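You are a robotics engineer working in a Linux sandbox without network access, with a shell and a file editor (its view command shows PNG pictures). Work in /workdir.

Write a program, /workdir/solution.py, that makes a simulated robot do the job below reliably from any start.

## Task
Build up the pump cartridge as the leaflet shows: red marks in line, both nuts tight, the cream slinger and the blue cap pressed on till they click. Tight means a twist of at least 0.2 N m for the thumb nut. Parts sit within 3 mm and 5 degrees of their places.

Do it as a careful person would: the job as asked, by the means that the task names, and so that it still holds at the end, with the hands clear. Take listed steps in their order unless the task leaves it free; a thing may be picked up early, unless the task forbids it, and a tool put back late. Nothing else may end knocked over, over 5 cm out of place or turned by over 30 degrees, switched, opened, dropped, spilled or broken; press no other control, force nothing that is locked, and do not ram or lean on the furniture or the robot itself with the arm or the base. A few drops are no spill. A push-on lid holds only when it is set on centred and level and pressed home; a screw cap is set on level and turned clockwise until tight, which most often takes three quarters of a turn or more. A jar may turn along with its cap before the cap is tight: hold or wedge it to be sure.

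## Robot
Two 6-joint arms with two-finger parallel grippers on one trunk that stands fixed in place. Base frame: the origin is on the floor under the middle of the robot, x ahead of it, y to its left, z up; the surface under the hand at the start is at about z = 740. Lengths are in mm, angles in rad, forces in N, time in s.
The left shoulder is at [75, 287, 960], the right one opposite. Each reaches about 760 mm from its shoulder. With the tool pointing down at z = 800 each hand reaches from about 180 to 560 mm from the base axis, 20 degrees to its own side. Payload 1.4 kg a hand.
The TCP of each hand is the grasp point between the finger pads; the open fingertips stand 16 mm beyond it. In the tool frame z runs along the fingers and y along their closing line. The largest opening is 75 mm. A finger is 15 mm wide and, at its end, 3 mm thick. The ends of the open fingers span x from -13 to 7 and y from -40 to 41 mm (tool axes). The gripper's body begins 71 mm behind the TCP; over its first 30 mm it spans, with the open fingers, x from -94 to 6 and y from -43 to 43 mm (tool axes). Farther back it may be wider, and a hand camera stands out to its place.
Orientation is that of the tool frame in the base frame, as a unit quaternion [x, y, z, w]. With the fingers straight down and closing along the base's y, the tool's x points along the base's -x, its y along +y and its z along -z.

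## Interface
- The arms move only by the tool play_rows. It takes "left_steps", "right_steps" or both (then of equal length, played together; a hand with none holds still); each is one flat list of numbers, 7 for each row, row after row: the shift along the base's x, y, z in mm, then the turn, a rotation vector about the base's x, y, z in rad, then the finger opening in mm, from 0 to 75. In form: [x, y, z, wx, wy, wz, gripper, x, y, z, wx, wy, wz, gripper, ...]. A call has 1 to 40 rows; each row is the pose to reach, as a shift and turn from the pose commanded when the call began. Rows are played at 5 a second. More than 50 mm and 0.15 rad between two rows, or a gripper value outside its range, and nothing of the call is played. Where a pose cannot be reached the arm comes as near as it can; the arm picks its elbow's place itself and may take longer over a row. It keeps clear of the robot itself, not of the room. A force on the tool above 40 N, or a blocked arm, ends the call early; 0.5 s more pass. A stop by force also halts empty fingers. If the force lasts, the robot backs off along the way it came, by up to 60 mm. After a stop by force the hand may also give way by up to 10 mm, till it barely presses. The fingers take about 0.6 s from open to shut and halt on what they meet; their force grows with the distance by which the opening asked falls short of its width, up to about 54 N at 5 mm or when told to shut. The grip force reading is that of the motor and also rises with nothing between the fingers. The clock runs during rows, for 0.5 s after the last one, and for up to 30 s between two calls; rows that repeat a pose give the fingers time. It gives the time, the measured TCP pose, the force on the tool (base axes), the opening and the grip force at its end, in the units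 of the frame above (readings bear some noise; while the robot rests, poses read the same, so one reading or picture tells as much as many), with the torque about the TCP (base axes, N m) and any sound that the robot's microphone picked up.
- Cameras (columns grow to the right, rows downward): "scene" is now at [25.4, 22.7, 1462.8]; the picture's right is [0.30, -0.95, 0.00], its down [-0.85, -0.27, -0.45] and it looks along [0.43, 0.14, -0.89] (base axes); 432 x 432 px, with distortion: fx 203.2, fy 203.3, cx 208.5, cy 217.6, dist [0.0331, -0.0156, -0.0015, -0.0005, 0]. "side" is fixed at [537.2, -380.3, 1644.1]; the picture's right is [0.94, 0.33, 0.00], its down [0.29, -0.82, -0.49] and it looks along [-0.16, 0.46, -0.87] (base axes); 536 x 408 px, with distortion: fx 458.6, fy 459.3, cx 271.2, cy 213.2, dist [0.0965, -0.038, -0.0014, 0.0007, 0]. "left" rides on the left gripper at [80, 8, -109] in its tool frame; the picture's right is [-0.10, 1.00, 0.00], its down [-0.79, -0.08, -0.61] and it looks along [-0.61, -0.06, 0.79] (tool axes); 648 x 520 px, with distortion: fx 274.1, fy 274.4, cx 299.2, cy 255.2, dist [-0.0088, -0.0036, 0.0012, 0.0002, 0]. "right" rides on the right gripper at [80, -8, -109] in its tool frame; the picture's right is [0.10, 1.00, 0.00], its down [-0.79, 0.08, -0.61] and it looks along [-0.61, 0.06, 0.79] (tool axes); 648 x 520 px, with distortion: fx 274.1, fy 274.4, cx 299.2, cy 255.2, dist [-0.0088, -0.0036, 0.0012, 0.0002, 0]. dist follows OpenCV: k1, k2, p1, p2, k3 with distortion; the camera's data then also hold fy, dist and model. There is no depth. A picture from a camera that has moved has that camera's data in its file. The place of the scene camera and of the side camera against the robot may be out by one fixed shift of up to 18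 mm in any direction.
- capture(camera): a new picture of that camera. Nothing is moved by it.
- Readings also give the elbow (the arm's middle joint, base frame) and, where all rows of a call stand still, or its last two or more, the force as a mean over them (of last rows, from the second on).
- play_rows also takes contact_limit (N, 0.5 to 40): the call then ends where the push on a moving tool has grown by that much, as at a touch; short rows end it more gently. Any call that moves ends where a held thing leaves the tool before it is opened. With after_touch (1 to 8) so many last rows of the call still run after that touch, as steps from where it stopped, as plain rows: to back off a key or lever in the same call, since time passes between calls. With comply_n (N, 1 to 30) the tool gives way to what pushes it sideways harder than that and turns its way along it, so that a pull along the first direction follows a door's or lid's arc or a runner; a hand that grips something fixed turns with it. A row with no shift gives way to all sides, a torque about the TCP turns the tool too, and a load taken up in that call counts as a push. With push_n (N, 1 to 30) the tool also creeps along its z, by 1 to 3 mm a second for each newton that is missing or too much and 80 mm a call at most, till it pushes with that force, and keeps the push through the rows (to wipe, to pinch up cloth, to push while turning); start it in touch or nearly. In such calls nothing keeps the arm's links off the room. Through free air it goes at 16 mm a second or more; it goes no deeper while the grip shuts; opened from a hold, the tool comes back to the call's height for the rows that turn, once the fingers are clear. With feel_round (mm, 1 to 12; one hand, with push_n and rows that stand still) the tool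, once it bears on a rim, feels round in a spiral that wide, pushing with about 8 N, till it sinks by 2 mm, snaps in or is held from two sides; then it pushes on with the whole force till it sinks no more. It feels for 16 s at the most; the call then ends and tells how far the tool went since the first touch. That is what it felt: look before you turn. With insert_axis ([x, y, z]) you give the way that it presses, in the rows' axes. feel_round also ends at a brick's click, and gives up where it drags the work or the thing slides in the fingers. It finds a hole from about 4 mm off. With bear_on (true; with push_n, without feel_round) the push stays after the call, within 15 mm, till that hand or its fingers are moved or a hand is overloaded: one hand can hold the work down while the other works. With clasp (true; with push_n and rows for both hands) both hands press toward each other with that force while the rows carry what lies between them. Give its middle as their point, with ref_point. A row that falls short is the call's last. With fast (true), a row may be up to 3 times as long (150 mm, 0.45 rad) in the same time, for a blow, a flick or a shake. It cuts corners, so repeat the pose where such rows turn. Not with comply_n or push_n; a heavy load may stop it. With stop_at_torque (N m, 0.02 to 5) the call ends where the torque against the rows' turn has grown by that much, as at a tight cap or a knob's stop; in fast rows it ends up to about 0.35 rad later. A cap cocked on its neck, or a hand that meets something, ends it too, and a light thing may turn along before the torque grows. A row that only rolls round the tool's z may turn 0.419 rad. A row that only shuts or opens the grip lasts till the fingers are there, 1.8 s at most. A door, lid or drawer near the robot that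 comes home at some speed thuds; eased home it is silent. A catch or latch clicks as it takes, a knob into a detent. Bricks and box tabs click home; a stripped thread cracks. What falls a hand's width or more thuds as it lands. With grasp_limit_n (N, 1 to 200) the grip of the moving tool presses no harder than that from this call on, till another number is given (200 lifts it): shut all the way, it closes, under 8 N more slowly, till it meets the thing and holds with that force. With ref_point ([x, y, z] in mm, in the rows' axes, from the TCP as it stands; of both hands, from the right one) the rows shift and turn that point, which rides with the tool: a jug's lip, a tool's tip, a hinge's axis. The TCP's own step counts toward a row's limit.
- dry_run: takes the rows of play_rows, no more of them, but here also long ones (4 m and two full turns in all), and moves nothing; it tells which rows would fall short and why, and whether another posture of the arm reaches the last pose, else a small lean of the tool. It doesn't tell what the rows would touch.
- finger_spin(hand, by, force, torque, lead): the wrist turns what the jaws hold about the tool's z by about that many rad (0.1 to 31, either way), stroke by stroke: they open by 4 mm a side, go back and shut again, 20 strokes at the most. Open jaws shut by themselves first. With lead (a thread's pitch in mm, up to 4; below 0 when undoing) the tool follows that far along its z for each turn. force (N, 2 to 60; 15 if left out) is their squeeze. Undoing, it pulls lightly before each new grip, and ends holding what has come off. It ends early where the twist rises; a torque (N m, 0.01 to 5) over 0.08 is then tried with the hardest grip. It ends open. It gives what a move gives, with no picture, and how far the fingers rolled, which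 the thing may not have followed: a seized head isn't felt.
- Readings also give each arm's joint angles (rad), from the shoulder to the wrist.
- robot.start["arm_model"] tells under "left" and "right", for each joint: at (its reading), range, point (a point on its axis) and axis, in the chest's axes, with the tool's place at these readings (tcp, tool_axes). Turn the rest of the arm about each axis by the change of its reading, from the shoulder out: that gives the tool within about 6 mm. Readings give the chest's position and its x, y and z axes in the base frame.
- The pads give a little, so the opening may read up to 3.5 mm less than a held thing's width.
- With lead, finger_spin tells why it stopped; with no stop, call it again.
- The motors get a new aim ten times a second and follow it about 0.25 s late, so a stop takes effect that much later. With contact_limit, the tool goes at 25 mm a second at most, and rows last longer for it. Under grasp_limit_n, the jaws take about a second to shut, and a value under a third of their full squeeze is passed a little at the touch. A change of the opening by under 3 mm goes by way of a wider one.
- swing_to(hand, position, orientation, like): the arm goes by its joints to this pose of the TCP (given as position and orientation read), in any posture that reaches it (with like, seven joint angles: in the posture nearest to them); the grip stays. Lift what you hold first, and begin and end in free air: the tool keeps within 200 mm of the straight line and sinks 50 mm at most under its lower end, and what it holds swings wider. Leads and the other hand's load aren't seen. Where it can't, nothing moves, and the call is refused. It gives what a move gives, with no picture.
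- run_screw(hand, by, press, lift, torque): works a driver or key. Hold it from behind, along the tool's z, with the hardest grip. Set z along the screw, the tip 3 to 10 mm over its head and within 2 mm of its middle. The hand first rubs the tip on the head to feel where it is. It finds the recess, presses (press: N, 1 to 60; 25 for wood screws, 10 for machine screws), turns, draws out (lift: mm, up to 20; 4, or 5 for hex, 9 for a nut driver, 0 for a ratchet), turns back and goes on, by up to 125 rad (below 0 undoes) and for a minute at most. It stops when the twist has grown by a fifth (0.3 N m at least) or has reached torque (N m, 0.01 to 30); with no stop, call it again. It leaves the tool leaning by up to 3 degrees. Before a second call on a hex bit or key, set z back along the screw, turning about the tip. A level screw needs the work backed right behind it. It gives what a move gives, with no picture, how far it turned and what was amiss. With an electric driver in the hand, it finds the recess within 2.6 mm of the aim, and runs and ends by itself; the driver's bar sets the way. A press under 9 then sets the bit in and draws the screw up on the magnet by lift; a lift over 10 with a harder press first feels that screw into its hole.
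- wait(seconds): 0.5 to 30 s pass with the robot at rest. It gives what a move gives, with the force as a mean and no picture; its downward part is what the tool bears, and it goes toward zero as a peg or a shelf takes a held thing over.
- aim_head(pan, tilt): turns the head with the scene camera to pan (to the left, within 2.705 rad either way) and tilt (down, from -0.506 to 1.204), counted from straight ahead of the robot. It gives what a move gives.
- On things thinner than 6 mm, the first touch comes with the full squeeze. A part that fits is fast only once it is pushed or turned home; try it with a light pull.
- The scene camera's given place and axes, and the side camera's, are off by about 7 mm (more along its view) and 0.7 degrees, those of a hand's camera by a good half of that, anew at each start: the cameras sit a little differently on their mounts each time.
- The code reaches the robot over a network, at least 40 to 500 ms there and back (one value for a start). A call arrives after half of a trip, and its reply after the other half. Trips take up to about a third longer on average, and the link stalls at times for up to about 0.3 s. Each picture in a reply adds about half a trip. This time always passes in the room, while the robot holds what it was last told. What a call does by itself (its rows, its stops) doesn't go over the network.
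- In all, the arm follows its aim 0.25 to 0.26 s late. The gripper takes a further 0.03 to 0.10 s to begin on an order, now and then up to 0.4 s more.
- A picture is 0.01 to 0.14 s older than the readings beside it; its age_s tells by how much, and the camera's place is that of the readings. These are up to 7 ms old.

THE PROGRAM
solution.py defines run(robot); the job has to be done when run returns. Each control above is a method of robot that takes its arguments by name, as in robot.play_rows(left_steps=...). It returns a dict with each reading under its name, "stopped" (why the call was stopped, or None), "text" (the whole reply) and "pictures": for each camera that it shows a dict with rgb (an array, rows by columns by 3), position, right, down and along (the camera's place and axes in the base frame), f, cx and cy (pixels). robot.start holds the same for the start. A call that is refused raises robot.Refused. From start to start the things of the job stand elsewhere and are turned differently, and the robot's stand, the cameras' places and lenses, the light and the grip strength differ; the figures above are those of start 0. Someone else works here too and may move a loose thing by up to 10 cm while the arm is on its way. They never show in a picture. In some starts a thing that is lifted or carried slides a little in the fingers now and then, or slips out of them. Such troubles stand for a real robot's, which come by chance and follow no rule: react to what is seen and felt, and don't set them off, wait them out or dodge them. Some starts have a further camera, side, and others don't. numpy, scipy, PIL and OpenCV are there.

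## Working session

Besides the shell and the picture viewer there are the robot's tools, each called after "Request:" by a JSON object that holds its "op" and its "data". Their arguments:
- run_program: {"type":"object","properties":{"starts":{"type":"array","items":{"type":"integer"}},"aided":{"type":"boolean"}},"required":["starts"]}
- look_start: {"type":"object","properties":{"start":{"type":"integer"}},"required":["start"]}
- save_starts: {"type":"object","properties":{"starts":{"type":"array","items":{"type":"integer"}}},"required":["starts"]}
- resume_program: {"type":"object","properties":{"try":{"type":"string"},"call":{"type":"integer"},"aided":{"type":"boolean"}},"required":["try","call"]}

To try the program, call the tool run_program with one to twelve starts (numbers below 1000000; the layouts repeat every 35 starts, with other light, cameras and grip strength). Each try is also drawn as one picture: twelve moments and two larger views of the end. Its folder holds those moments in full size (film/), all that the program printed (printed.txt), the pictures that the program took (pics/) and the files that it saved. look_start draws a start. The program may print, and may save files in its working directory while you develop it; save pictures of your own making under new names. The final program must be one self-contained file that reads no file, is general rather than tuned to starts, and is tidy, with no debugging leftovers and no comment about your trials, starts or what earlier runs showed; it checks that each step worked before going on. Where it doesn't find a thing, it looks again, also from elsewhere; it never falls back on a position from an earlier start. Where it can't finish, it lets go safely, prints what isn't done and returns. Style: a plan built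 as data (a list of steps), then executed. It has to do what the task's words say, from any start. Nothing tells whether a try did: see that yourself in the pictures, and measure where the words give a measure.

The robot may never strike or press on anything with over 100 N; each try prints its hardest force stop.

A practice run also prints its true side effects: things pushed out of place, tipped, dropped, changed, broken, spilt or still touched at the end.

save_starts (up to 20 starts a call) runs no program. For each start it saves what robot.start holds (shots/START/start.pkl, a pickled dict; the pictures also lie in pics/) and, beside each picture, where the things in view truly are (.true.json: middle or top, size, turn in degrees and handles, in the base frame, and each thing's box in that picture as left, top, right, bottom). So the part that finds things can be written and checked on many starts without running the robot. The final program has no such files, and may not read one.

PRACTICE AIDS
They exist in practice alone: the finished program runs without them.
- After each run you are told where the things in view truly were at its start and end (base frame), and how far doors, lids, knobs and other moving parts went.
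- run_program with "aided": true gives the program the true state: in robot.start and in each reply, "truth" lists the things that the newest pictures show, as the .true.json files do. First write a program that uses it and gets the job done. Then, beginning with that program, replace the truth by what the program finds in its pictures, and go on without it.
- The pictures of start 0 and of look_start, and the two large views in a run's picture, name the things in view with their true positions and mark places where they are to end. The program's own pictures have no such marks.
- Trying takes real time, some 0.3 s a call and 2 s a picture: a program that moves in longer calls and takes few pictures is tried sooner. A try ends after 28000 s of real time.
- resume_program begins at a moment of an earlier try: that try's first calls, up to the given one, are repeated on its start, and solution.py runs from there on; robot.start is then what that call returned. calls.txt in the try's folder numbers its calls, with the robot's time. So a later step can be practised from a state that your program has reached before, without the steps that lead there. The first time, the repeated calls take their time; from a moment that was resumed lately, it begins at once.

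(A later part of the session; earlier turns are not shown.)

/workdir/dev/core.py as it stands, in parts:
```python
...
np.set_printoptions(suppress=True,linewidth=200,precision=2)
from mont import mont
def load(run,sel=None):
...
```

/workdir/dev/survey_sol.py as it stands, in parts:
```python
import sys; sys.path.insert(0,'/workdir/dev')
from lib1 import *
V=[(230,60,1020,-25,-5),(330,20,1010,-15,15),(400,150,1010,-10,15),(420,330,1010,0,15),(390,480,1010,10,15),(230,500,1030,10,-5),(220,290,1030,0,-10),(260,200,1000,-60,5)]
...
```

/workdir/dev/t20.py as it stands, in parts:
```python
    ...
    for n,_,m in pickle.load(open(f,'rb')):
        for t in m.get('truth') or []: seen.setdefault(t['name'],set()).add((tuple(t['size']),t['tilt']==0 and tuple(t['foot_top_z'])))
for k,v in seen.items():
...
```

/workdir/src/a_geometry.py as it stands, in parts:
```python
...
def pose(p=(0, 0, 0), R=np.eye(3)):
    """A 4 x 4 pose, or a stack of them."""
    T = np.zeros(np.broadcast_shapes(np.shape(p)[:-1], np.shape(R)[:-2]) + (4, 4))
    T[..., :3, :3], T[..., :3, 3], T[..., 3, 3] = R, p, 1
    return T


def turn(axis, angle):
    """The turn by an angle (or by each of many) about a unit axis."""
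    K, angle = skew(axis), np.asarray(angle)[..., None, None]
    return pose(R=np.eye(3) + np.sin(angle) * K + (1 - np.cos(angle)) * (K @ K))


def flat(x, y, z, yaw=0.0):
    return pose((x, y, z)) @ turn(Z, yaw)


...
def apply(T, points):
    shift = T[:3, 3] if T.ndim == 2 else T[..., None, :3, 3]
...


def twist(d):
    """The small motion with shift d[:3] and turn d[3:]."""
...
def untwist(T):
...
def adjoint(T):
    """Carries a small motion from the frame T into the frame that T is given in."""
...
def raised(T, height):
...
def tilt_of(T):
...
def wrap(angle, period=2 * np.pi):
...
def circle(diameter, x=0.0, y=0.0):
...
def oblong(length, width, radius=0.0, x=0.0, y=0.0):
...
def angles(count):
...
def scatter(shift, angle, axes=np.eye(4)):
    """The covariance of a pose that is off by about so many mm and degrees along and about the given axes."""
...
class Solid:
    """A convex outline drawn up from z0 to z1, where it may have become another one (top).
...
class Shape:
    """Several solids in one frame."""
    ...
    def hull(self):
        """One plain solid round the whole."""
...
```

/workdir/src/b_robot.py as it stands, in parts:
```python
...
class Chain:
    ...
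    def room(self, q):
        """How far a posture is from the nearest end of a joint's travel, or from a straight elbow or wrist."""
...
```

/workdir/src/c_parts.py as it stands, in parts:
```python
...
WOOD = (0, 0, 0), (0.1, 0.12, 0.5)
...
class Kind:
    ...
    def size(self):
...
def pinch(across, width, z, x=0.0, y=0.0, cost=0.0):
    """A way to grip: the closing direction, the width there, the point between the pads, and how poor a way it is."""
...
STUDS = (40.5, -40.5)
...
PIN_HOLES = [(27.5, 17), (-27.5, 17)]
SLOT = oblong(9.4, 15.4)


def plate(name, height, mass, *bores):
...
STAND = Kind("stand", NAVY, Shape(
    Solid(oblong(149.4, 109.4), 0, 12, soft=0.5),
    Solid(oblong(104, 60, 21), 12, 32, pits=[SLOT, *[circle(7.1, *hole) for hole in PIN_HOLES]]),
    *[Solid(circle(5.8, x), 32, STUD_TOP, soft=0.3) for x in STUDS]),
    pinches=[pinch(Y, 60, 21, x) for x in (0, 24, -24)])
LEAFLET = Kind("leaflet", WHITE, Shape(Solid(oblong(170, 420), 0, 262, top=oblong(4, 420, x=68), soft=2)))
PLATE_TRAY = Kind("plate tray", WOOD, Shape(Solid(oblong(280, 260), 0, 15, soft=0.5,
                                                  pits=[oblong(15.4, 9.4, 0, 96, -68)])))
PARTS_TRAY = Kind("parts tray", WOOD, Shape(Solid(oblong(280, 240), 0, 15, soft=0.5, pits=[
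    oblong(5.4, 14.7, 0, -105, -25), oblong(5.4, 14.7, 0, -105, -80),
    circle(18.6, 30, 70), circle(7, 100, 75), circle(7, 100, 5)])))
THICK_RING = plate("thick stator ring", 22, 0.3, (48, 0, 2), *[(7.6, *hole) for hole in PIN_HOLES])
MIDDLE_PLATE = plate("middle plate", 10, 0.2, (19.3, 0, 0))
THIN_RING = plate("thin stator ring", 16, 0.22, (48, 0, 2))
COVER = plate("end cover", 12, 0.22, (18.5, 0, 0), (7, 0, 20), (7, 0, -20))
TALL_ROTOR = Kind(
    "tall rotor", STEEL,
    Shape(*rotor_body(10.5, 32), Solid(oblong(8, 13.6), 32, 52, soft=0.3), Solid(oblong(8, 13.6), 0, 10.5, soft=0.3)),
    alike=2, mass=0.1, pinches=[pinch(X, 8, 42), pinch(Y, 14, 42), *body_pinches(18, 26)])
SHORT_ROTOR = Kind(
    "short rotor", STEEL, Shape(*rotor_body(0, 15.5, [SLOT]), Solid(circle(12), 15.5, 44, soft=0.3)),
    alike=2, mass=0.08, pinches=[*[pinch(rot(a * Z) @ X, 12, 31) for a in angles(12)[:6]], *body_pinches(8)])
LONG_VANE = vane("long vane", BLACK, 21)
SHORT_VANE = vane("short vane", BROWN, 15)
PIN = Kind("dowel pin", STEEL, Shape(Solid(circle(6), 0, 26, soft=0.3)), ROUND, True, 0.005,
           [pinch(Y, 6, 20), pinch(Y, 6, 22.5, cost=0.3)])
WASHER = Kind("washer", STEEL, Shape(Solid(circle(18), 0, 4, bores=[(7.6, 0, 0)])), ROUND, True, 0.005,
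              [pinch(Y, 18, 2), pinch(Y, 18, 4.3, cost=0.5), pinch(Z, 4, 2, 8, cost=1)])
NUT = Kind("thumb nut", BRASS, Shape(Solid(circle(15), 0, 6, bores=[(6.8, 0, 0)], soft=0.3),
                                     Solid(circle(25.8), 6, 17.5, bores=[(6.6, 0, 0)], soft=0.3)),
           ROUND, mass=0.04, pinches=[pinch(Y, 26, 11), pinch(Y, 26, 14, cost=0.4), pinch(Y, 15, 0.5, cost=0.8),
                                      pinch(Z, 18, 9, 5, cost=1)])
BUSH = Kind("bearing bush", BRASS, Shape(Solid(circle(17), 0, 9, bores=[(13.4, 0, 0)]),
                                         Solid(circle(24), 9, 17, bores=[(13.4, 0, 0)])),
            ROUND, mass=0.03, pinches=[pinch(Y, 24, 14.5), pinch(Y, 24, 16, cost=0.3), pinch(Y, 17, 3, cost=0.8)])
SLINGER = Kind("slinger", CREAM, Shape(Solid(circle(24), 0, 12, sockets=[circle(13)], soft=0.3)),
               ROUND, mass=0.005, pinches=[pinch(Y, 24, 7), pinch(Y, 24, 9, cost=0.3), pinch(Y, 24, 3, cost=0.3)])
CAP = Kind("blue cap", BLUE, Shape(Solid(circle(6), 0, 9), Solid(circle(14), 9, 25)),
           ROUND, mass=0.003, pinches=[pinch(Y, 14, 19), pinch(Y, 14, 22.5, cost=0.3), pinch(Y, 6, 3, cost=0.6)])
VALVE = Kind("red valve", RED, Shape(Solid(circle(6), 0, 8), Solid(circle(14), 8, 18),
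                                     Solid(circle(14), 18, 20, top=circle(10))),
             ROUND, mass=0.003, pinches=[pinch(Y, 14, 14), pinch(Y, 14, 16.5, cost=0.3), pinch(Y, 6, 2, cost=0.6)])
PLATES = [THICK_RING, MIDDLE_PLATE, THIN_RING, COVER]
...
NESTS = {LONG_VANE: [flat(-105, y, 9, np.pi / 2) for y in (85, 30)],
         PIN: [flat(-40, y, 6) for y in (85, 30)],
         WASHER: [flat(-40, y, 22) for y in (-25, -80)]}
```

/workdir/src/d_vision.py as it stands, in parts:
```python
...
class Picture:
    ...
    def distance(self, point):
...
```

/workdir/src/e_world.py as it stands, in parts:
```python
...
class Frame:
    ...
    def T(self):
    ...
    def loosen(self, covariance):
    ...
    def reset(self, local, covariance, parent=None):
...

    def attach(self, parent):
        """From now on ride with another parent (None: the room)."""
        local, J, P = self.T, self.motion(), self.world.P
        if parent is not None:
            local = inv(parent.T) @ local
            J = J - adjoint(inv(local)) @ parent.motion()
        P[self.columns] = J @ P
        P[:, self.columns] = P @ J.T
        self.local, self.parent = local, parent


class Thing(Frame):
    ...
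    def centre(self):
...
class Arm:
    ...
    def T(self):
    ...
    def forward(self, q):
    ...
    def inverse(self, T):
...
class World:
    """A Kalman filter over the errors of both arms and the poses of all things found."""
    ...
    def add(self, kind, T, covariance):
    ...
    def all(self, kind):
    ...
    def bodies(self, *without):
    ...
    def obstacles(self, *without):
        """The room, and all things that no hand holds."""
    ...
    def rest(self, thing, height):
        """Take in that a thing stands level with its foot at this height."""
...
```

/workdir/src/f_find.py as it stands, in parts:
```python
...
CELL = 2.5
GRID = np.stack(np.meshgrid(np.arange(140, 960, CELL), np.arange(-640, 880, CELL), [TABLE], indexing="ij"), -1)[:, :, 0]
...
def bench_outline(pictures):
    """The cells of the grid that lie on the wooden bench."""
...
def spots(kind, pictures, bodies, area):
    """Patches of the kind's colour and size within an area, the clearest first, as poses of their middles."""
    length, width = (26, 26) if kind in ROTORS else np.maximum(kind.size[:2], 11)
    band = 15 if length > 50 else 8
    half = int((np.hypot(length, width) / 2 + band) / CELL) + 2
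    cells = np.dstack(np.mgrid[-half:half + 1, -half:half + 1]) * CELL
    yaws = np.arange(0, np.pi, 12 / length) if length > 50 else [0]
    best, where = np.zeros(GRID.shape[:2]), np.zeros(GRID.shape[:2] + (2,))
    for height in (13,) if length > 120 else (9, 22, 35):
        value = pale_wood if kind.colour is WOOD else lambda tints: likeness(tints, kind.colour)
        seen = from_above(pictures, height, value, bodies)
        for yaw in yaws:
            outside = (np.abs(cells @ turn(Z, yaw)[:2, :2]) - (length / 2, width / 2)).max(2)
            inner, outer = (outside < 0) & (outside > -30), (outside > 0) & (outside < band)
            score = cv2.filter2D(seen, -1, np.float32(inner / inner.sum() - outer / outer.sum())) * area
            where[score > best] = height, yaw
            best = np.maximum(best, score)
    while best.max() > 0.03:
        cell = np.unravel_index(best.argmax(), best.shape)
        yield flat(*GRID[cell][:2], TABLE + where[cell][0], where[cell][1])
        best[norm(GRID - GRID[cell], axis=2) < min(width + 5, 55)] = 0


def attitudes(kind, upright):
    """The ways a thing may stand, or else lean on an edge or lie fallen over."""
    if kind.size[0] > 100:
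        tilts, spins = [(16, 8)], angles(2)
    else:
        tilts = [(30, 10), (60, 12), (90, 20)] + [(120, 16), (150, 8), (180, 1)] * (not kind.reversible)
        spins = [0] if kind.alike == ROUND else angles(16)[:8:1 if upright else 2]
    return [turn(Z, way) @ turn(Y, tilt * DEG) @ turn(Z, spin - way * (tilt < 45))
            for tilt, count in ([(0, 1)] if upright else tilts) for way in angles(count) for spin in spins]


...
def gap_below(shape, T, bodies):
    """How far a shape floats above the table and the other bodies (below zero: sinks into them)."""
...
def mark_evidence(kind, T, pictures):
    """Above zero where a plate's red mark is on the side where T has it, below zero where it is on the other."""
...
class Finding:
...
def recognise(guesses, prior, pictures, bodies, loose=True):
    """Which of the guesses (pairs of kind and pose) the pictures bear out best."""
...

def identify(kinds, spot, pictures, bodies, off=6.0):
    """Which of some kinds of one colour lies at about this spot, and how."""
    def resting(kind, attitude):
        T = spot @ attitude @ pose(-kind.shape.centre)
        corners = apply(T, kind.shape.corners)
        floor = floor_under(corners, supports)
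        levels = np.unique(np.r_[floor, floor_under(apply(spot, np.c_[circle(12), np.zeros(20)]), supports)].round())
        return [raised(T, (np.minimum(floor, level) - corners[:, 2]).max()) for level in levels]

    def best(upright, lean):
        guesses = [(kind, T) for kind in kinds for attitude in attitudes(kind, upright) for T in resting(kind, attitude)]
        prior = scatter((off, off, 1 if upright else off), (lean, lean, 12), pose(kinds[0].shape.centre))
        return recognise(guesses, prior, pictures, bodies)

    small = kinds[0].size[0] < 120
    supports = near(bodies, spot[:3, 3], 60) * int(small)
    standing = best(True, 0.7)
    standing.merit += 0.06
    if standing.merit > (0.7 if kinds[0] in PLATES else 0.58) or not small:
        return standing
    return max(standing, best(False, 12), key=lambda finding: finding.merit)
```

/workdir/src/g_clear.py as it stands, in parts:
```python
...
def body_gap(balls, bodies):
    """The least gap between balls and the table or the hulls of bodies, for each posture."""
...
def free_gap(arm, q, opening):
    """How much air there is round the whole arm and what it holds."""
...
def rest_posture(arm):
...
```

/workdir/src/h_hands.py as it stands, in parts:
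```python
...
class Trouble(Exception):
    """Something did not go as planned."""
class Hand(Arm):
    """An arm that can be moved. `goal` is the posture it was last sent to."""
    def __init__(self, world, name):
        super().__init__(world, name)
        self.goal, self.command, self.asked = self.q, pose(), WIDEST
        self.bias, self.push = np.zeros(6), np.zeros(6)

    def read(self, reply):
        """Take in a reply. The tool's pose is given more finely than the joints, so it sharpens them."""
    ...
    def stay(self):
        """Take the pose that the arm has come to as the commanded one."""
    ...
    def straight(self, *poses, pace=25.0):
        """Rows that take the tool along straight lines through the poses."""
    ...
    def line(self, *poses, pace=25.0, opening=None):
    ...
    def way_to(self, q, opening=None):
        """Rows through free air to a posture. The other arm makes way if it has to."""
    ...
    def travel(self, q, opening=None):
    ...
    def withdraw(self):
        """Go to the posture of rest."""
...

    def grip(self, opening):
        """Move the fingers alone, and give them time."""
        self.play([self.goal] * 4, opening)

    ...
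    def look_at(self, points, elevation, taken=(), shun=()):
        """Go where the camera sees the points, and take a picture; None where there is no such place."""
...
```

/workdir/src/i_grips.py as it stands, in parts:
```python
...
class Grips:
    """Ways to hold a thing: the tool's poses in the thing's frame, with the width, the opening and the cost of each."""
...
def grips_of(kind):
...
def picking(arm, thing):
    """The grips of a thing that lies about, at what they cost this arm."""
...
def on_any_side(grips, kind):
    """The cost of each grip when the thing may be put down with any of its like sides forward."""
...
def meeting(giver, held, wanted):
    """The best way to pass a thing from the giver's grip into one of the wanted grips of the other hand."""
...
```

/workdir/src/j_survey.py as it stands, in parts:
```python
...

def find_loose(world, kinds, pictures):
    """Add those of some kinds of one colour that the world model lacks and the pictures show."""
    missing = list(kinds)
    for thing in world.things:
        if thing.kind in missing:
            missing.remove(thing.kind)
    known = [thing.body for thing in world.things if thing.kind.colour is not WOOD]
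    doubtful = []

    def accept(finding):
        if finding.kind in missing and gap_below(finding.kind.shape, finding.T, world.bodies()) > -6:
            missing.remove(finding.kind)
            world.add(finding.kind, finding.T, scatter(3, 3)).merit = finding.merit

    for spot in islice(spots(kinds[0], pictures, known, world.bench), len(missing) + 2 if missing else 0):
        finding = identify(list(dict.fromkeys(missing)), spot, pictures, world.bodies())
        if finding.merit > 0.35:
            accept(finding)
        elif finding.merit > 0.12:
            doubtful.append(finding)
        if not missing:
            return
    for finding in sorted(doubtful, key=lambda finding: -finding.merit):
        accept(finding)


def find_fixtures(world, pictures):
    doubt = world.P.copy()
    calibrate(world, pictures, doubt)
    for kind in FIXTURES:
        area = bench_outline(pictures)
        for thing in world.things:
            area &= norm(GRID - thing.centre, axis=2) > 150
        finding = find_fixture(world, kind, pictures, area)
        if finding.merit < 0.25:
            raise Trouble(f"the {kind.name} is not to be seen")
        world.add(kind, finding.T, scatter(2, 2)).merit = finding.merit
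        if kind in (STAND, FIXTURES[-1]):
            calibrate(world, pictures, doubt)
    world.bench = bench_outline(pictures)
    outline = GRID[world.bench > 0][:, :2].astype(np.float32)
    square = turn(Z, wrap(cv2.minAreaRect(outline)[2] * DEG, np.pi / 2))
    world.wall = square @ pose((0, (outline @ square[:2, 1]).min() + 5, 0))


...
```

```bash
cd /workdir; python - <<'E'
p='src/c_parts.py';s=open(p).read()
s=s.replace("(7, 0, 20), (7, 0, -20)","(7, 0, PORT), (7, 0, -PORT)").replace("SLOT = oblong(9.4, 15.4)\n","SLOT = oblong(9.4, 15.4)\nPORT = 21.5\n")
s=s.replace("Solid(circle(15), 0, 6, bores=[(6.8, 0, 0)], soft=0.3)","Solid(circle(14.6), 0, 6.6, bores=[(7, 0, 0)], soft=0.3)").replace("Solid(circle(25.8), 6, 17.5, bores=[(6.6, 0, 0)], soft=0.3)","Solid(circle(25.2), 6.6, 17.7, bores=[(7, 0, 0)], soft=0.3)")
s=s.replace("Solid(circle(24), 9, 17, bores=[(13.4, 0, 0)])","Solid(circle(23.4), 9, 16.7, bores=[(13.4, 0, 0)], soft=0.25)")
s=s.replace("Solid(circle(24), 0, 12, sockets=[circle(13)], soft=0.3)","Solid(circle(23.6), 0, 11.8, sockets=[circle(13)], soft=0.25)")
s=s.replace("Shape(Solid(circle(6), 0, 9), Solid(circle(14), 9, 25))","Shape(Solid(circle(6), 0, 8.5), Solid(circle(13.8), 8.5, 24.4, soft=0.25))")
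s=s.replace('''Shape(Solid(circle(6), 0, 8), Solid(circle(14), 8, 18),
                                     Solid(circle(14), 18, 20, top=circle(10))),''','''Shape(Solid(circle(6), 0, 8), Solid(circle(13.6), 8, 18, soft=0.25),
                                     Solid(circle(13.6), 18, 19.5, top=circle(10.6), soft=0.25)),''')
s=s.replace("pinches=[pinch(Y, 60, 21, x) for x in (0, 24, -24)])","pinches=[pinch(Y, 60, 21, x, cost=abs(x) / 60) for x in (0, 24, -24)]\n    + [pinch(rot(a * Z) @ X, 6, 47, x, cost=1) for x in STUDS for a in angles(16)[:8]])")
open(p,'w').write(s)

p='src/j_survey.py';s=open(p).read()
a=s.index('def find_loose');b=s.index('def find_fixtures')
s=s[:a]+'''def ring(centre, diameter):
    return centre + turn(Z, angles(8))[:, :3, 0] * diameter / 2


def by_nearness(world, point):
    """The arms that hold nothing, the one nearer to the point first."""
    return sorted((arm for arm in world.arms if not arm.held), key=lambda arm: norm(arm.chain.points[0] - point))


def sight_fixtures(world, picture, point):
    for thing in world.things:
        if thing.kind in (STAND, PARTS_TRAY, PLATE_TRAY) and norm(thing.centre - point) < thing.shape.radius + 70:
            world.sight(picture, picture.arm, thing, thing.shape)


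def close_looks(world, point, diameter, elevations=(75, 40, 40)):
    """Pictures of a place from near by and from several sides."""
    pictures = []
    for arm in by_nearness(world, point):
        world.other(arm).make_room(point)
        for elevation in elevations[len(pictures):]:
            picture = arm.look_at(ring(point, diameter), elevation, [taken.T[:3, 3] for taken in pictures])
            if picture:
                sight_fixtures(world, picture, point)
                pictures.append(picture)
        if len(pictures) == len(elevations):
            break
    return pictures


def is_plain(finding, pictures):
    """Whether a finding leaves no doubt of what the thing is and which way round it lies."""
    if finding.merit < 0.45 or tilt_of(finding.T) > 0.1:
        return False
    return finding.kind not in PLATES or mark_evidence(finding.kind, finding.T, pictures) > 15


def find_loose(world, kinds, pictures):
    """Add those of some kinds of one colour that the world model lacks and the pictures show."""
    missing = list(kinds)
    for thing in world.things:
        if thing.kind in missing:
            missing.remove(thing.kind)
    known = [thing.body for thing in world.things if thing.kind.colour is not WOOD]
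    doubtful = []

    def accept(finding):
        if finding.kind in missing and gap_below(finding.kind.shape, finding.T, world.bodies()) > -4:
            missing.remove(finding.kind)
            world.add(finding.kind, finding.T, scatter(3, 3)).merit = finding.merit

    for spot in islice(spots(kinds[0], pictures, known, world.bench), len(missing) + 3 if missing else 0):
        point, sought = spot[:3, 3], list(dict.fromkeys(missing))
        if any(thing.shape.hull.distance(apply(inv(thing.T), [point])) < 3 for thing in world.things if thing.kind in kinds):
            continue
        finding = identify(sought, spot, pictures, world.bodies())
        if not is_plain(finding, pictures):
            close = close_looks(world, point, kinds[0].size[0])
            for spot in islice(spots(kinds[0], close, known, norm(GRID - point, axis=2) < 55), 1 if close else 0):
                finding = identify(sought, spot, close, world.bodies(), 8)
        if finding.merit > 0.35:
            accept(finding)
        elif finding.merit > 0.18:
            doubtful.append(finding)
        if not missing:
            return
    for finding in sorted(doubtful, key=lambda finding: -finding.merit):
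        accept(finding)


'''+s[b:]
s=s.replace('''    world.bench = bench_outline(pictures)
''','''    stand = world.things[0]
    either_way = [(STAND, T) for T in stand.T @ turn(Z, angles(2))]
    if recognise(either_way, scatter(1, 0.5), pictures, []).T[:3, 0] @ stand.T[:3, 0] < 0:
        stand.reframe(turn(Z, np.pi))
    world.bench = bench_outline(pictures)
''')
open(p,'w').write(s)

p='src/f_find.py';s=open(p).read()
s=s.replace('''    if kind.size[0] > 100:
        tilts, spins = [(16, 8)], angles(2)
''','''    if kind in (LEAFLET, PARTS_TRAY, PLATE_TRAY, STAND):
        return turn(Z, angles(1 if kind is LEAFLET else 2))
    if kind in PLATES:
        tilts, spins = [(16, 8)], np.add.outer(angles(2), (-0.25, 0, 0.25)).ravel()
''')
s=s.replace("yaws = np.arange(0, np.pi, 12 / length) if","yaws = np.arange(-np.pi / 2, np.pi / 2, 12 / length) if")
open(p,'w').write(s)

p='src/e_world.py';s=open(p).read()
s=s.replace('''    def attach(self, parent):''','''    def reframe(self, change):
        """Lay the frame's axes differently, with no change in what is known."""
        A, P = adjoint(inv(change)), self.world.P
        P[self.columns] = A @ P[self.columns]
        P[:, self.columns] = P[:, self.columns] @ A.T
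        self.local = self.local @ change

    def attach(self, parent):''')
open(p,'w').write(s)

p='src/h_hands.py';s=open(p).read()
s=s.replace('''    def grip(self, opening):''','''    def make_room(self, point):
        """Withdraw if the empty hand is near a place where the other one is to work."""
        if not self.held and norm(self.T[:3, 3] - point) < 230 and norm(self.goal - rest_posture(self)) > 0.1:
            self.withdraw()

    def grip(self, opening):''')
open(p,'w').write(s)
E
cat > src/k_handle.py <<'E'


# ---------------------------------------------------------------- taking, passing on and putting down

def held_grip(arm):
    """The grip that the arm has on what it holds."""
    return Grips(inv(arm.held.local)[None], *np.array([[arm.width], [arm.width], [0.0]]))


def sighted(world, picture, thing):
    return picture is not None and world.sight(picture, picture.arm, thing, thing.shape, 0.28).quality >= 0.28


def may_have_slid(thing, shift, angle):
    """Allow for a held thing having slid along the pads and swung between them."""
    thing.loosen(scatter((shift, 0.15, shift), (0.7, angle, 0.7), inv(thing.local) @ pose(PAD)))


def reach_for(arm, thing, grip):
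    """Bring the open fingers round a thing, looking at it twice on the way."""
    world = arm.world

    def tool(back):
        return thing.T @ grip.G @ pose(-back * Z)

    arm.settle(arm.way_to(arm.inverse(tool(STANDOFF)), grip.opening), grip.opening)
    standing = thing.parent is None and abs(thing.T[2, 2]) > 0.995
    if thing.parent is None:
        thing.loosen(scatter(2.5, 3, pose(thing.shape.centre)))
    if standing and thing.kind not in NESTS:
        foot = apply(thing.T, thing.shape.corners)[:, 2].min()
        world.rest(thing, thing.T[2, 3] - foot + (TABLE if foot < TABLE + 7.5 else TABLE + 15))
    for back in (18, 0):
        picture = arm.look()
        sight_fixtures(world, picture, thing.centre)
        if not sighted(world, picture, thing) and back:
            raise Trouble(f"the {thing.kind.name} is not where it was")
        arm.settle(arm.straight(tool(back + 16), tool(back), pace=12))


def close_on(arm, thing, grip):
    """Shut the fingers, make sure that the thing is between them, and reckon where it now sits."""
    before = inv(arm.T) @ thing.T
    arm.play([arm.goal] * 6, 0)
    if not -3 < arm.opening - grip.width < 2.5:
        arm.grip(grip.opening)
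        raise Trouble(f"the fingers missed the {thing.kind.name}")
    off = untwist(pose(-PAD) @ before @ grip.G @ pose(PAD)) * (1, 0, 1, 0, 1, 0)
    thing.reset(pose(PAD) @ twist(off) @ pose(-PAD) @ inv(grip.G), scatter(0.15, 0.5), arm)
    may_have_slid(thing, 0.7, 2)
    arm.held, arm.width = thing, grip.width


def pick(arm, thing, grip):
    reach_for(arm, thing, grip)
    close_on(arm, thing, grip)
    arm.line(raised(arm.forward(arm.goal), 30), pace=8)


def let_go(arm, opening, parent=None):
    """Take the strain out of the arm and open the fingers."""
    thing, arm.held = arm.held, None
    thing.attach(parent)
    arm.push = np.zeros(6)
    arm.play([arm.q] * 2)
    arm.grip(opening)


def pass_on(giver, plan):
    """Hand the held thing to the other arm."""
    world, thing = giver.world, giver.held
    taker = world.other(giver)
    giver.settle(giver.way_to(plan.q))
    may_have_slid(thing, 1.5, 5)
    sighted(world, giver.look(), thing)
    reach_for(taker, thing, plan.grip)
    close_on(taker, thing, plan.grip)
    giver.held = None
    giver.grip(giver.width + 8)
    giver.line(giver.forward(giver.goal) @ pose(-STANDOFF * Z), pace=12)
    taker.line(taker.forward(taker.goal) @ pose(-STANDOFF / 2 * Z))


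def on_bench(world, points):
    cells = np.round((points[..., :2] - GRID[0, 0, :2]) / CELL).astype(int).clip(0, np.array(GRID.shape[:2]) - 1)
    return world.bench[cells[..., 0], cells[..., 1]].all(-1)


def set_down(arm, keep_free=()):
    """Put the held thing on a free piece of the bench: upright if the grip allows, else as it hangs."""
    world, thing = arm.world, arm.held
    shape, grip = thing.shape, held_grip(arm)
    places = arm.chain.points[0] * (1, 1, 0) + RANDOM.uniform((190, -330, TABLE + 8), (480, 330, TABLE + 8), (1500, 3))
    gap = body_gap((places[:, None] + 200 * Z, np.array([shape.radius])),
                   [(other, raised(T, 200)) for other, T in [*world.obstacles(), *keep_free]])
    worth = np.minimum(gap, 45) - np.abs(norm(places - arm.chain.points[0], axis=1) - 380) / 8
    worth[~on_bench(world, ring(places[:, None], 2 * shape.radius + 40)) | (gap < 3)] = -np.inf
    for attitude in (pose(), DOWN @ pose(R=thing.local[:3, :3])):
        lying = attitude @ pose(-shape.centre)
        lying = raised(lying, -8 - apply(lying, shape.corners)[:, 2].min())
        ways = Grips(turn(Z, angles(24)) @ lying @ grip.G, *np.repeat([grip.width, grip.width, [0]], 24, axis=1))
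        for k in np.argsort(-worth)[:min(40, np.isfinite(worth).sum())]:
            for way in placing(arm, ways, thing, pose(places[k]), 0, 60).best():
                tool = pose(places[k]) @ way.G
                arm.settle(arm.way_to(arm.inverse(raised(tool, 60))))
                arm.settle(arm.straight(raised(tool, 8)))
                arm.line(raised(tool, -5), pace=3)
                let_go(arm, arm.width + 14)
                arm.line(raised(tool, 60), pace=15)
                return
    raise Trouble(f"there is no room to put down the {thing.kind.name}")
E
cat > src/m_job.py <<'E'


# ---------------------------------------------------------------- the job

@dataclass
class Step:
    """One part to be fitted: its seat on another part, and the heights over the seat at which it meets a rim."""

    kind: Kind
    on: Kind
    seat: np.ndarray
    rims: tuple
    drop: float = 0.0  # the height from which it is left to slide home
    finish: str = ""


PLAN = [
    *[Step(PIN, STAND, flat(x, y, 20), (12,), drop=2) for x, y in PIN_HOLES],
    Step(THICK_RING, STAND, flat(0, 0, 32), (75.5, 14)),
    Step(TALL_ROTOR, STAND, flat(0, 0, 21.5), (22, 10.5)),
    *[Step(LONG_VANE, TALL_ROTOR, flat(x, 0, 10.5), (21.5,), drop=9) for x in (15.7, -15.7)],
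    Step(MIDDLE_PLATE, STAND, flat(0, 0, 54), (53.5,)),
    Step(THIN_RING, STAND, flat(0, 0, 64), (43.5,)),
    Step(SHORT_ROTOR, TALL_ROTOR, flat(0, 0, 42.5), (16, 9.5)),
    *[Step(SHORT_VANE, SHORT_ROTOR, flat(x, 0, 0), (15.5,), drop=9) for x in (15.7, -15.7)],
    Step(COVER, STAND, flat(0, 0, 80), (28,)),
    *[Step(WASHER, STAND, flat(x, 0, 92), (15.5,), drop=5) for x in STUDS],
    *[Step(NUT, STAND, flat(x, 0, 96), (11.5,), finish="screw") for x in STUDS],
    Step(BUSH, COVER, flat(0, 0, 3), (25, 9)),
    Step(SLINGER, SHORT_ROTOR, flat(0, 0, 37), (7,), finish="click"),
    Step(CAP, COVER, flat(0, -PORT, 3.5), (8.5,), finish="click"),
    Step(VALVE, COVER, flat(0, PORT, 4), (8,), drop=2),
]
CLEAR_HEIGHT = TABLE + 135


class Fitter:
    """Works through the plan."""

    def __init__(self, robot):
        self.world = World(robot)
        for arm in self.world.arms:
            arm.read(robot.start)
            arm.stay()

    @property
    def stand(self):
        return self.world.things[0]

    def seat(self, step):
        return self.world.all(step.on)[0].T @ step.seat

    def placing(self, arm, grips, thing, step):
        seat = self.seat(step)
        return placing(arm, grips, thing, seat, step.drop, CLEAR_HEIGHT - seat[2, 3], 4 if step.finish == "screw" else 1)

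    def choose_grip(self, thing, step):
        """The arm and the grip to take a thing with, so that this arm, or else the other one, can fit it."""
        kind, world = thing.kind, self.world
        picks = {arm: picking(arm, thing) for arm in world.arms}

        @lru_cache(None)
        def wanted(arm):
            grips = self.placing(arm, grips_of(kind), thing, step)
            grips.cost = on_any_side(grips, kind)
            return grips

        options = []
        for arm, grips in picks.items():
            if len(grips.best()):
                total = grips.cost + wanted(arm).cost
                options.append((total.min(), arm, grips[total.argmin()]))
        for arm, grips in picks.items():
            ways = len(grips) // len(kind.symmetries)
            for grip in grips[grips.cost.reshape(-1, ways).argmin(0) * ways + np.arange(ways)].best(24)[::3]:
                if min(option[0] for option in options) > grip.cost + 2.5:
                    cost = meeting(arm, grip, wanted(world.other(arm))).cost
                    options.append((grip.cost + 2 + min(cost, 20), arm, grip))
        return min(options, key=lambda option: option[0], default=(np.inf, None, None))

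    def stack(self, step):
        """What to look at to learn where a step's seat is."""
        plates = [thing for thing in self.world.things if thing.fitted and thing.kind in PLATES]
        top = sorted(plates, key=lambda plate: plate.T[2, 3])[-1:]
        return list(dict.fromkeys([self.stand, *top, *self.world.all(step.on)]))

    def line_up(self, arm, step, grip):
        """Hold the part just over its first rim and look from two sides. Gives the tool's pose for each height."""
        world, part, other = self.world, arm.held, self.world.other(arm)
        part.reframe(inv(grip.G @ part.local))

        def tool(height):
            return raised(self.seat(step), height) @ inv(part.local)

        other.make_room(self.stand.centre)
        arm.travel(arm.inverse(tool(CLEAR_HEIGHT - self.seat(step)[2, 3])))
        self.stand.loosen(scatter((1, 1, 0), (0, 0, 1)))
        may_have_slid(part, 1.5, 5)
        picture = arm.look()
        for thing in (self.stand, part):
            sighted(world, picture, thing)
        arm.settle(arm.straight(tool(step.rims[0] + 7)))
        points = np.r_[ring(part.T[:3, 3], min(part.kind.size[0], 80)), ring(part.centre, 4)]
        side = other.look_at(points, 30, [arm.camera.T[:3, 3]], [arm.inverse(tool(step.drop))])
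        for picture in (side, arm.look()):
            for thing in (*self.stack(step), part):
                sighted(world, picture, thing)
        return tool
E
cat > dev/harness.py <<'E'
"""dev: logging wrapper round the real program"""
exec(open('/workdir/dev/core.py').read().replace("from mont import","sys.path.insert(0,'/workdir/dev')\nfrom mont import"))
import traceback
LOG=open('log.txt','a');T0=time.time();N=[0];TRUTH={};CALLS=[]
def say(*a): print(f'{N[0]:4d}',*[np.round(x,2) if isinstance(x,(np.ndarray,float)) else x for x in a],file=LOG,flush=True)
class Spy:
    def __init__(s,r): s.r=r;s.start=r.start;s.Refused=r.Refused
    def __reduce__(s): return (int,())
    def __getattr__(s,name):
        def f(**kw):
            r=getattr(s.r,name)(**kw);N[0]+=1
            ex=[l for l in r['text'].split('\n') if not l.startswith(('left_','right_','time','chest','head','stops so'))and 'allow' not in l]
            if name!='capture' and (ex or r['stopped']): say('!!',name,r['stopped'],ex)
            if r.get('truth') and name=='capture': TRUTH['now']=r['truth']
            return r
        return f
def truth(kind):
    tr=TRUTH.get('now',[]);st=[t for t in tr if 'stand' in t['name']]
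    if not st: return None
    S=inv(flat(*st[0]['centre'][:2],740,st[0]['yaw']*DEG))
    return [(apply(S,t['centre'])[:2].round(1).tolist(),t['foot_top_z'][0]-740,round(wrap(t['yaw']-st[0]['yaw'],360)),t['tilt']) for t in tr if (kind is None or t['name']==kind.name or kind.name.split()[-1]==t['name'].split()[-1] and kind in (WASHER,VALVE,CAP,SLINGER)) and norm(apply(S,t['centre'])[:2])<70]
os.makedirs('d',exist_ok=True)
_look=Hand.look
def look(s):
    p=_look(s);p.n=N[0];return p
Hand.look=look
_sight=World.sight
def sight(s,picture,arm,frame,shape,least=.45):
    before=inv(arm.camera.T)@frame.T;f=_sight(s,picture,arm,frame,shape,least)
    if s.bench is not None:
        name=frame.kind.name if isinstance(frame,Thing) else 'fingers';c=apply(f.T,shape.centre)
        say('   see',arm.name[0],name,f'q={f.quality:.2f} n={f.seen:.0f} d={picture.distance(c):.0f}',(untwist(inv(before)@inv(arm.camera.T)@frame.T)/np.repeat([1,DEG],3)).round(1))
        pickle.dump((picture.T,picture.focal,picture.middle,picture.distortion,picture.rgb,[(t.kind.name,t.T) for t in s.things],[(a.opening,a.T) for a in s.arms],name,apply(frame.T,shape.centre)),open(f'd/{picture.n:04d}.pkl','wb'))
    return f
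World.sight=sight
_play=Hand.play
def play(s,postures,*a,**k):
    try: return _play(s,postures,*a,**k)
    finally: CALLS.append((N[0],s.name,s.chain.inverse(s.command),s.q,s.force,s.torque,s.goal,s.held and s.held.kind.name))
Hand.play=play
_settle=Hand.settle
def settle(s,*a,**k):
    r=_settle(s,*a,**k);say('   settle',s.name[0],s.T[:3,3]-s.forward(s.goal)[:3,3],'bias',(s.bias*1000).round(1),'F',s.force);return r
Hand.settle=settle
def trace(name,fmt=lambda a,r:''):
    owner,_,attr=name.rpartition('.');g=getattr(globals()[owner],attr) if owner else globals()[attr]
    def f(*a,**k):
        t=time.process_time()
        try: r=g(*a,**k)
        except Trouble as e: say(name,'TROUBLE',e);raise
        say(name,fmt(a,r),f'[{time.process_time()-t:.1f}s]');return r
    setattr(globals()[owner],attr,f) if owner else globals().__setitem__(attr,f)
def lean(T): return round(180-tilt_of(T)/DEG)
trace('identify',lambda a,r:f'{a[1][:3,3]} {r.kind and r.kind.name} {r.merit:.2f} tilt {r.kind and round(tilt_of(r.T)/DEG)}')
trace('Fitter.choose_grip',lambda a,r:f'{a[1].kind.name} at {a[1].centre.round()} cost {r[0]:.2f} '+(f'{r[1].name} w={r[2].width} lean={lean(a[1].T@r[2].G)}' if r[1] else ''))
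trace('close_on',lambda a,r:f'{a[0].opening} of {a[2].width}')
for n in ('pass_on','set_down','sweep','close_looks'): trace(n)
def checkpoint(f,tag):
    pickle.dump((f,N[0]),open(f'ck_{N[0]:04d}.pkl','wb'));say('==== checkpoint',tag,f'real {time.time()-T0:.0f}s cpu {time.process_time():.0f}s')
def restore(robot,path):
    f,N[0]=pickle.load(open(path,'rb'));f.world.robot=robot;return f
def guarded(main):
    def run(robot):
        try: main(Spy(robot))
        except Exception: traceback.print_exc(file=LOG);print(traceback.format_exc()[-400:])
        finally: pickle.dump(CALLS,open('calls.pkl','wb'));say(f'end real {time.time()-T0:.0f}s cpu {time.process_time():.0f}s')
    return run
E
sed -i 's/self.goal, self.command, self.asked = self.q, pose(), WIDEST/self.goal, self.command, self.asked, self.width = self.q, pose(), WIDEST, 0.0/' src/h_hands.py
cat > dev/t21.py <<'E'
from core import *
for r in map(int,sys.argv[1:]):
    w,P=pickle.load(open(f'sv{r}.pkl','rb'));f=Fitter.__new__(Fitter);f.world=w
    for a in w.arms: a.q=a.goal=rest_posture(a);a.opening=30
    print(r,f.stand.T[:2,3].round(),[ (free_gap(a,a.q,30),a.chain.room(a.q)) for a in w.arms])
    for st in PLAN:
        ts=[t for t in w.all(st.kind) if not t.fitted]
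        if not ts: continue
        t=ts[0];t0=time.time();c,a,g=f.choose_grip(t,st)
        print(t.kind.name,t.centre.round(),f'{c:.1f}',a and (a.name,g.width,g.opening,round(g.cost,1),round(180-tilt_of(t.T@g.G)/DEG)),f'{time.time()-t0:.1f}s')
        t.reset(f.seat(st),scatter(1,1));t.fitted=True
E
cd dev; python t21.py 105
```

```text
105 [405.  71.] [(np.float64(66.1440765051884), np.float64(0.2981486845629333)), (np.float64(66.1440765051884), np.float64(0.2981486845629333))]
dowel pin [ 372. -105.  759.] 0.0 ('left', np.float64(6.0), np.float64(22.0), np.float64(0.0), 0) 1.5s
dowel pin [ 370. -160.  759.] 0.4 ('left', np.float64(6.0), np.float64(22.0), np.float64(0.1), 15) 1.4s
thick stator ring [270. 304. 760.] 4.2 ('left', np.float64(31.5), np.float64(47.5), np.float64(2.0), 7) 0.1s
tall rotor [589. 518. 765.] 1.0 ('left', np.float64(8.0), np.float64(24.0), np.float64(0.2), 30) 0.2s
long vane [ 308. -103.  759.] 22.0 ('right', np.float64(4.0), np.float64(20.0), np.float64(0.0), 1) 0.4s
long vane [ 304. -158.  759.] 22.0 ('right', np.float64(4.0), np.float64(20.0), np.float64(0.0), 0) 0.4s
middle plate [408. 319. 759.] 0.6 ('left', np.float64(60.0), np.float64(75.0), np.float64(0.3), 0) 0.1s
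thin stator ring [282. 516. 758.] 0.1 ('left', np.float64(60.0), np.float64(75.0), np.float64(0.1), 14) 0.1s
short rotor [507. 413. 775.] 0.0 ('left', np.float64(12.0), np.float64(28.0), np.float64(0.0), 0) 0.3s
short vane [ 232. -186.  747.] 22.1 ('right', np.float64(4.0), np.float64(20.0), np.float64(0.1), 23) 0.4s
short vane [ 629. -186.  747.] 22.2 ('right', np.float64(4.0), np.float64(20.0), np.float64(0.2), 30) 0.3s
end cover [444. 541. 749.] 10.1 ('left', np.float64(60.0), np.float64(67.0), np.float64(3.6), 34) 0.3s
washer [ 367. -216.  764.] 1.0 ('right', np.float64(18.0), np.float64(34.0), np.float64(0.0), 7) 1.9s
washer [ 364. -270.  764.] 0.3 ('right', np.float64(18.0), np.float64(34.0), np.float64(0.0), 1) 2.0s
thumb nut [ 229. -144.  748.] 1.3 ('left', np.float64(26.0), np.float64(42.0), np.float64(0.9), 1) 1.0s
thumb nut [540. -83. 763.] 0.6 ('right', np.float64(26.0), np.float64(42.0), np.float64(0.3), 0) 1.1s
bearing bush [270.  91. 748.] 0.4 ('left', np.float64(24.0), np.float64(40.0), np.float64(0.0), 0) 1.0s
slinger [ 230. -242.  745.] 1.7 ('right', np.float64(24.0), np.float64(40.0), np.float64(0.8), 16) 1.4s
blue cap [210.  31. 751.] 1.2 ('left', np.float64(14.0), np.float64(30.0), np.float64(0.4), 15) 0.8s
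red valve [406. 172. 749.] 0.0 ('left', np.float64(14.0), np.float64(30.0), np.float64(0.0), 0) 0.9s
```

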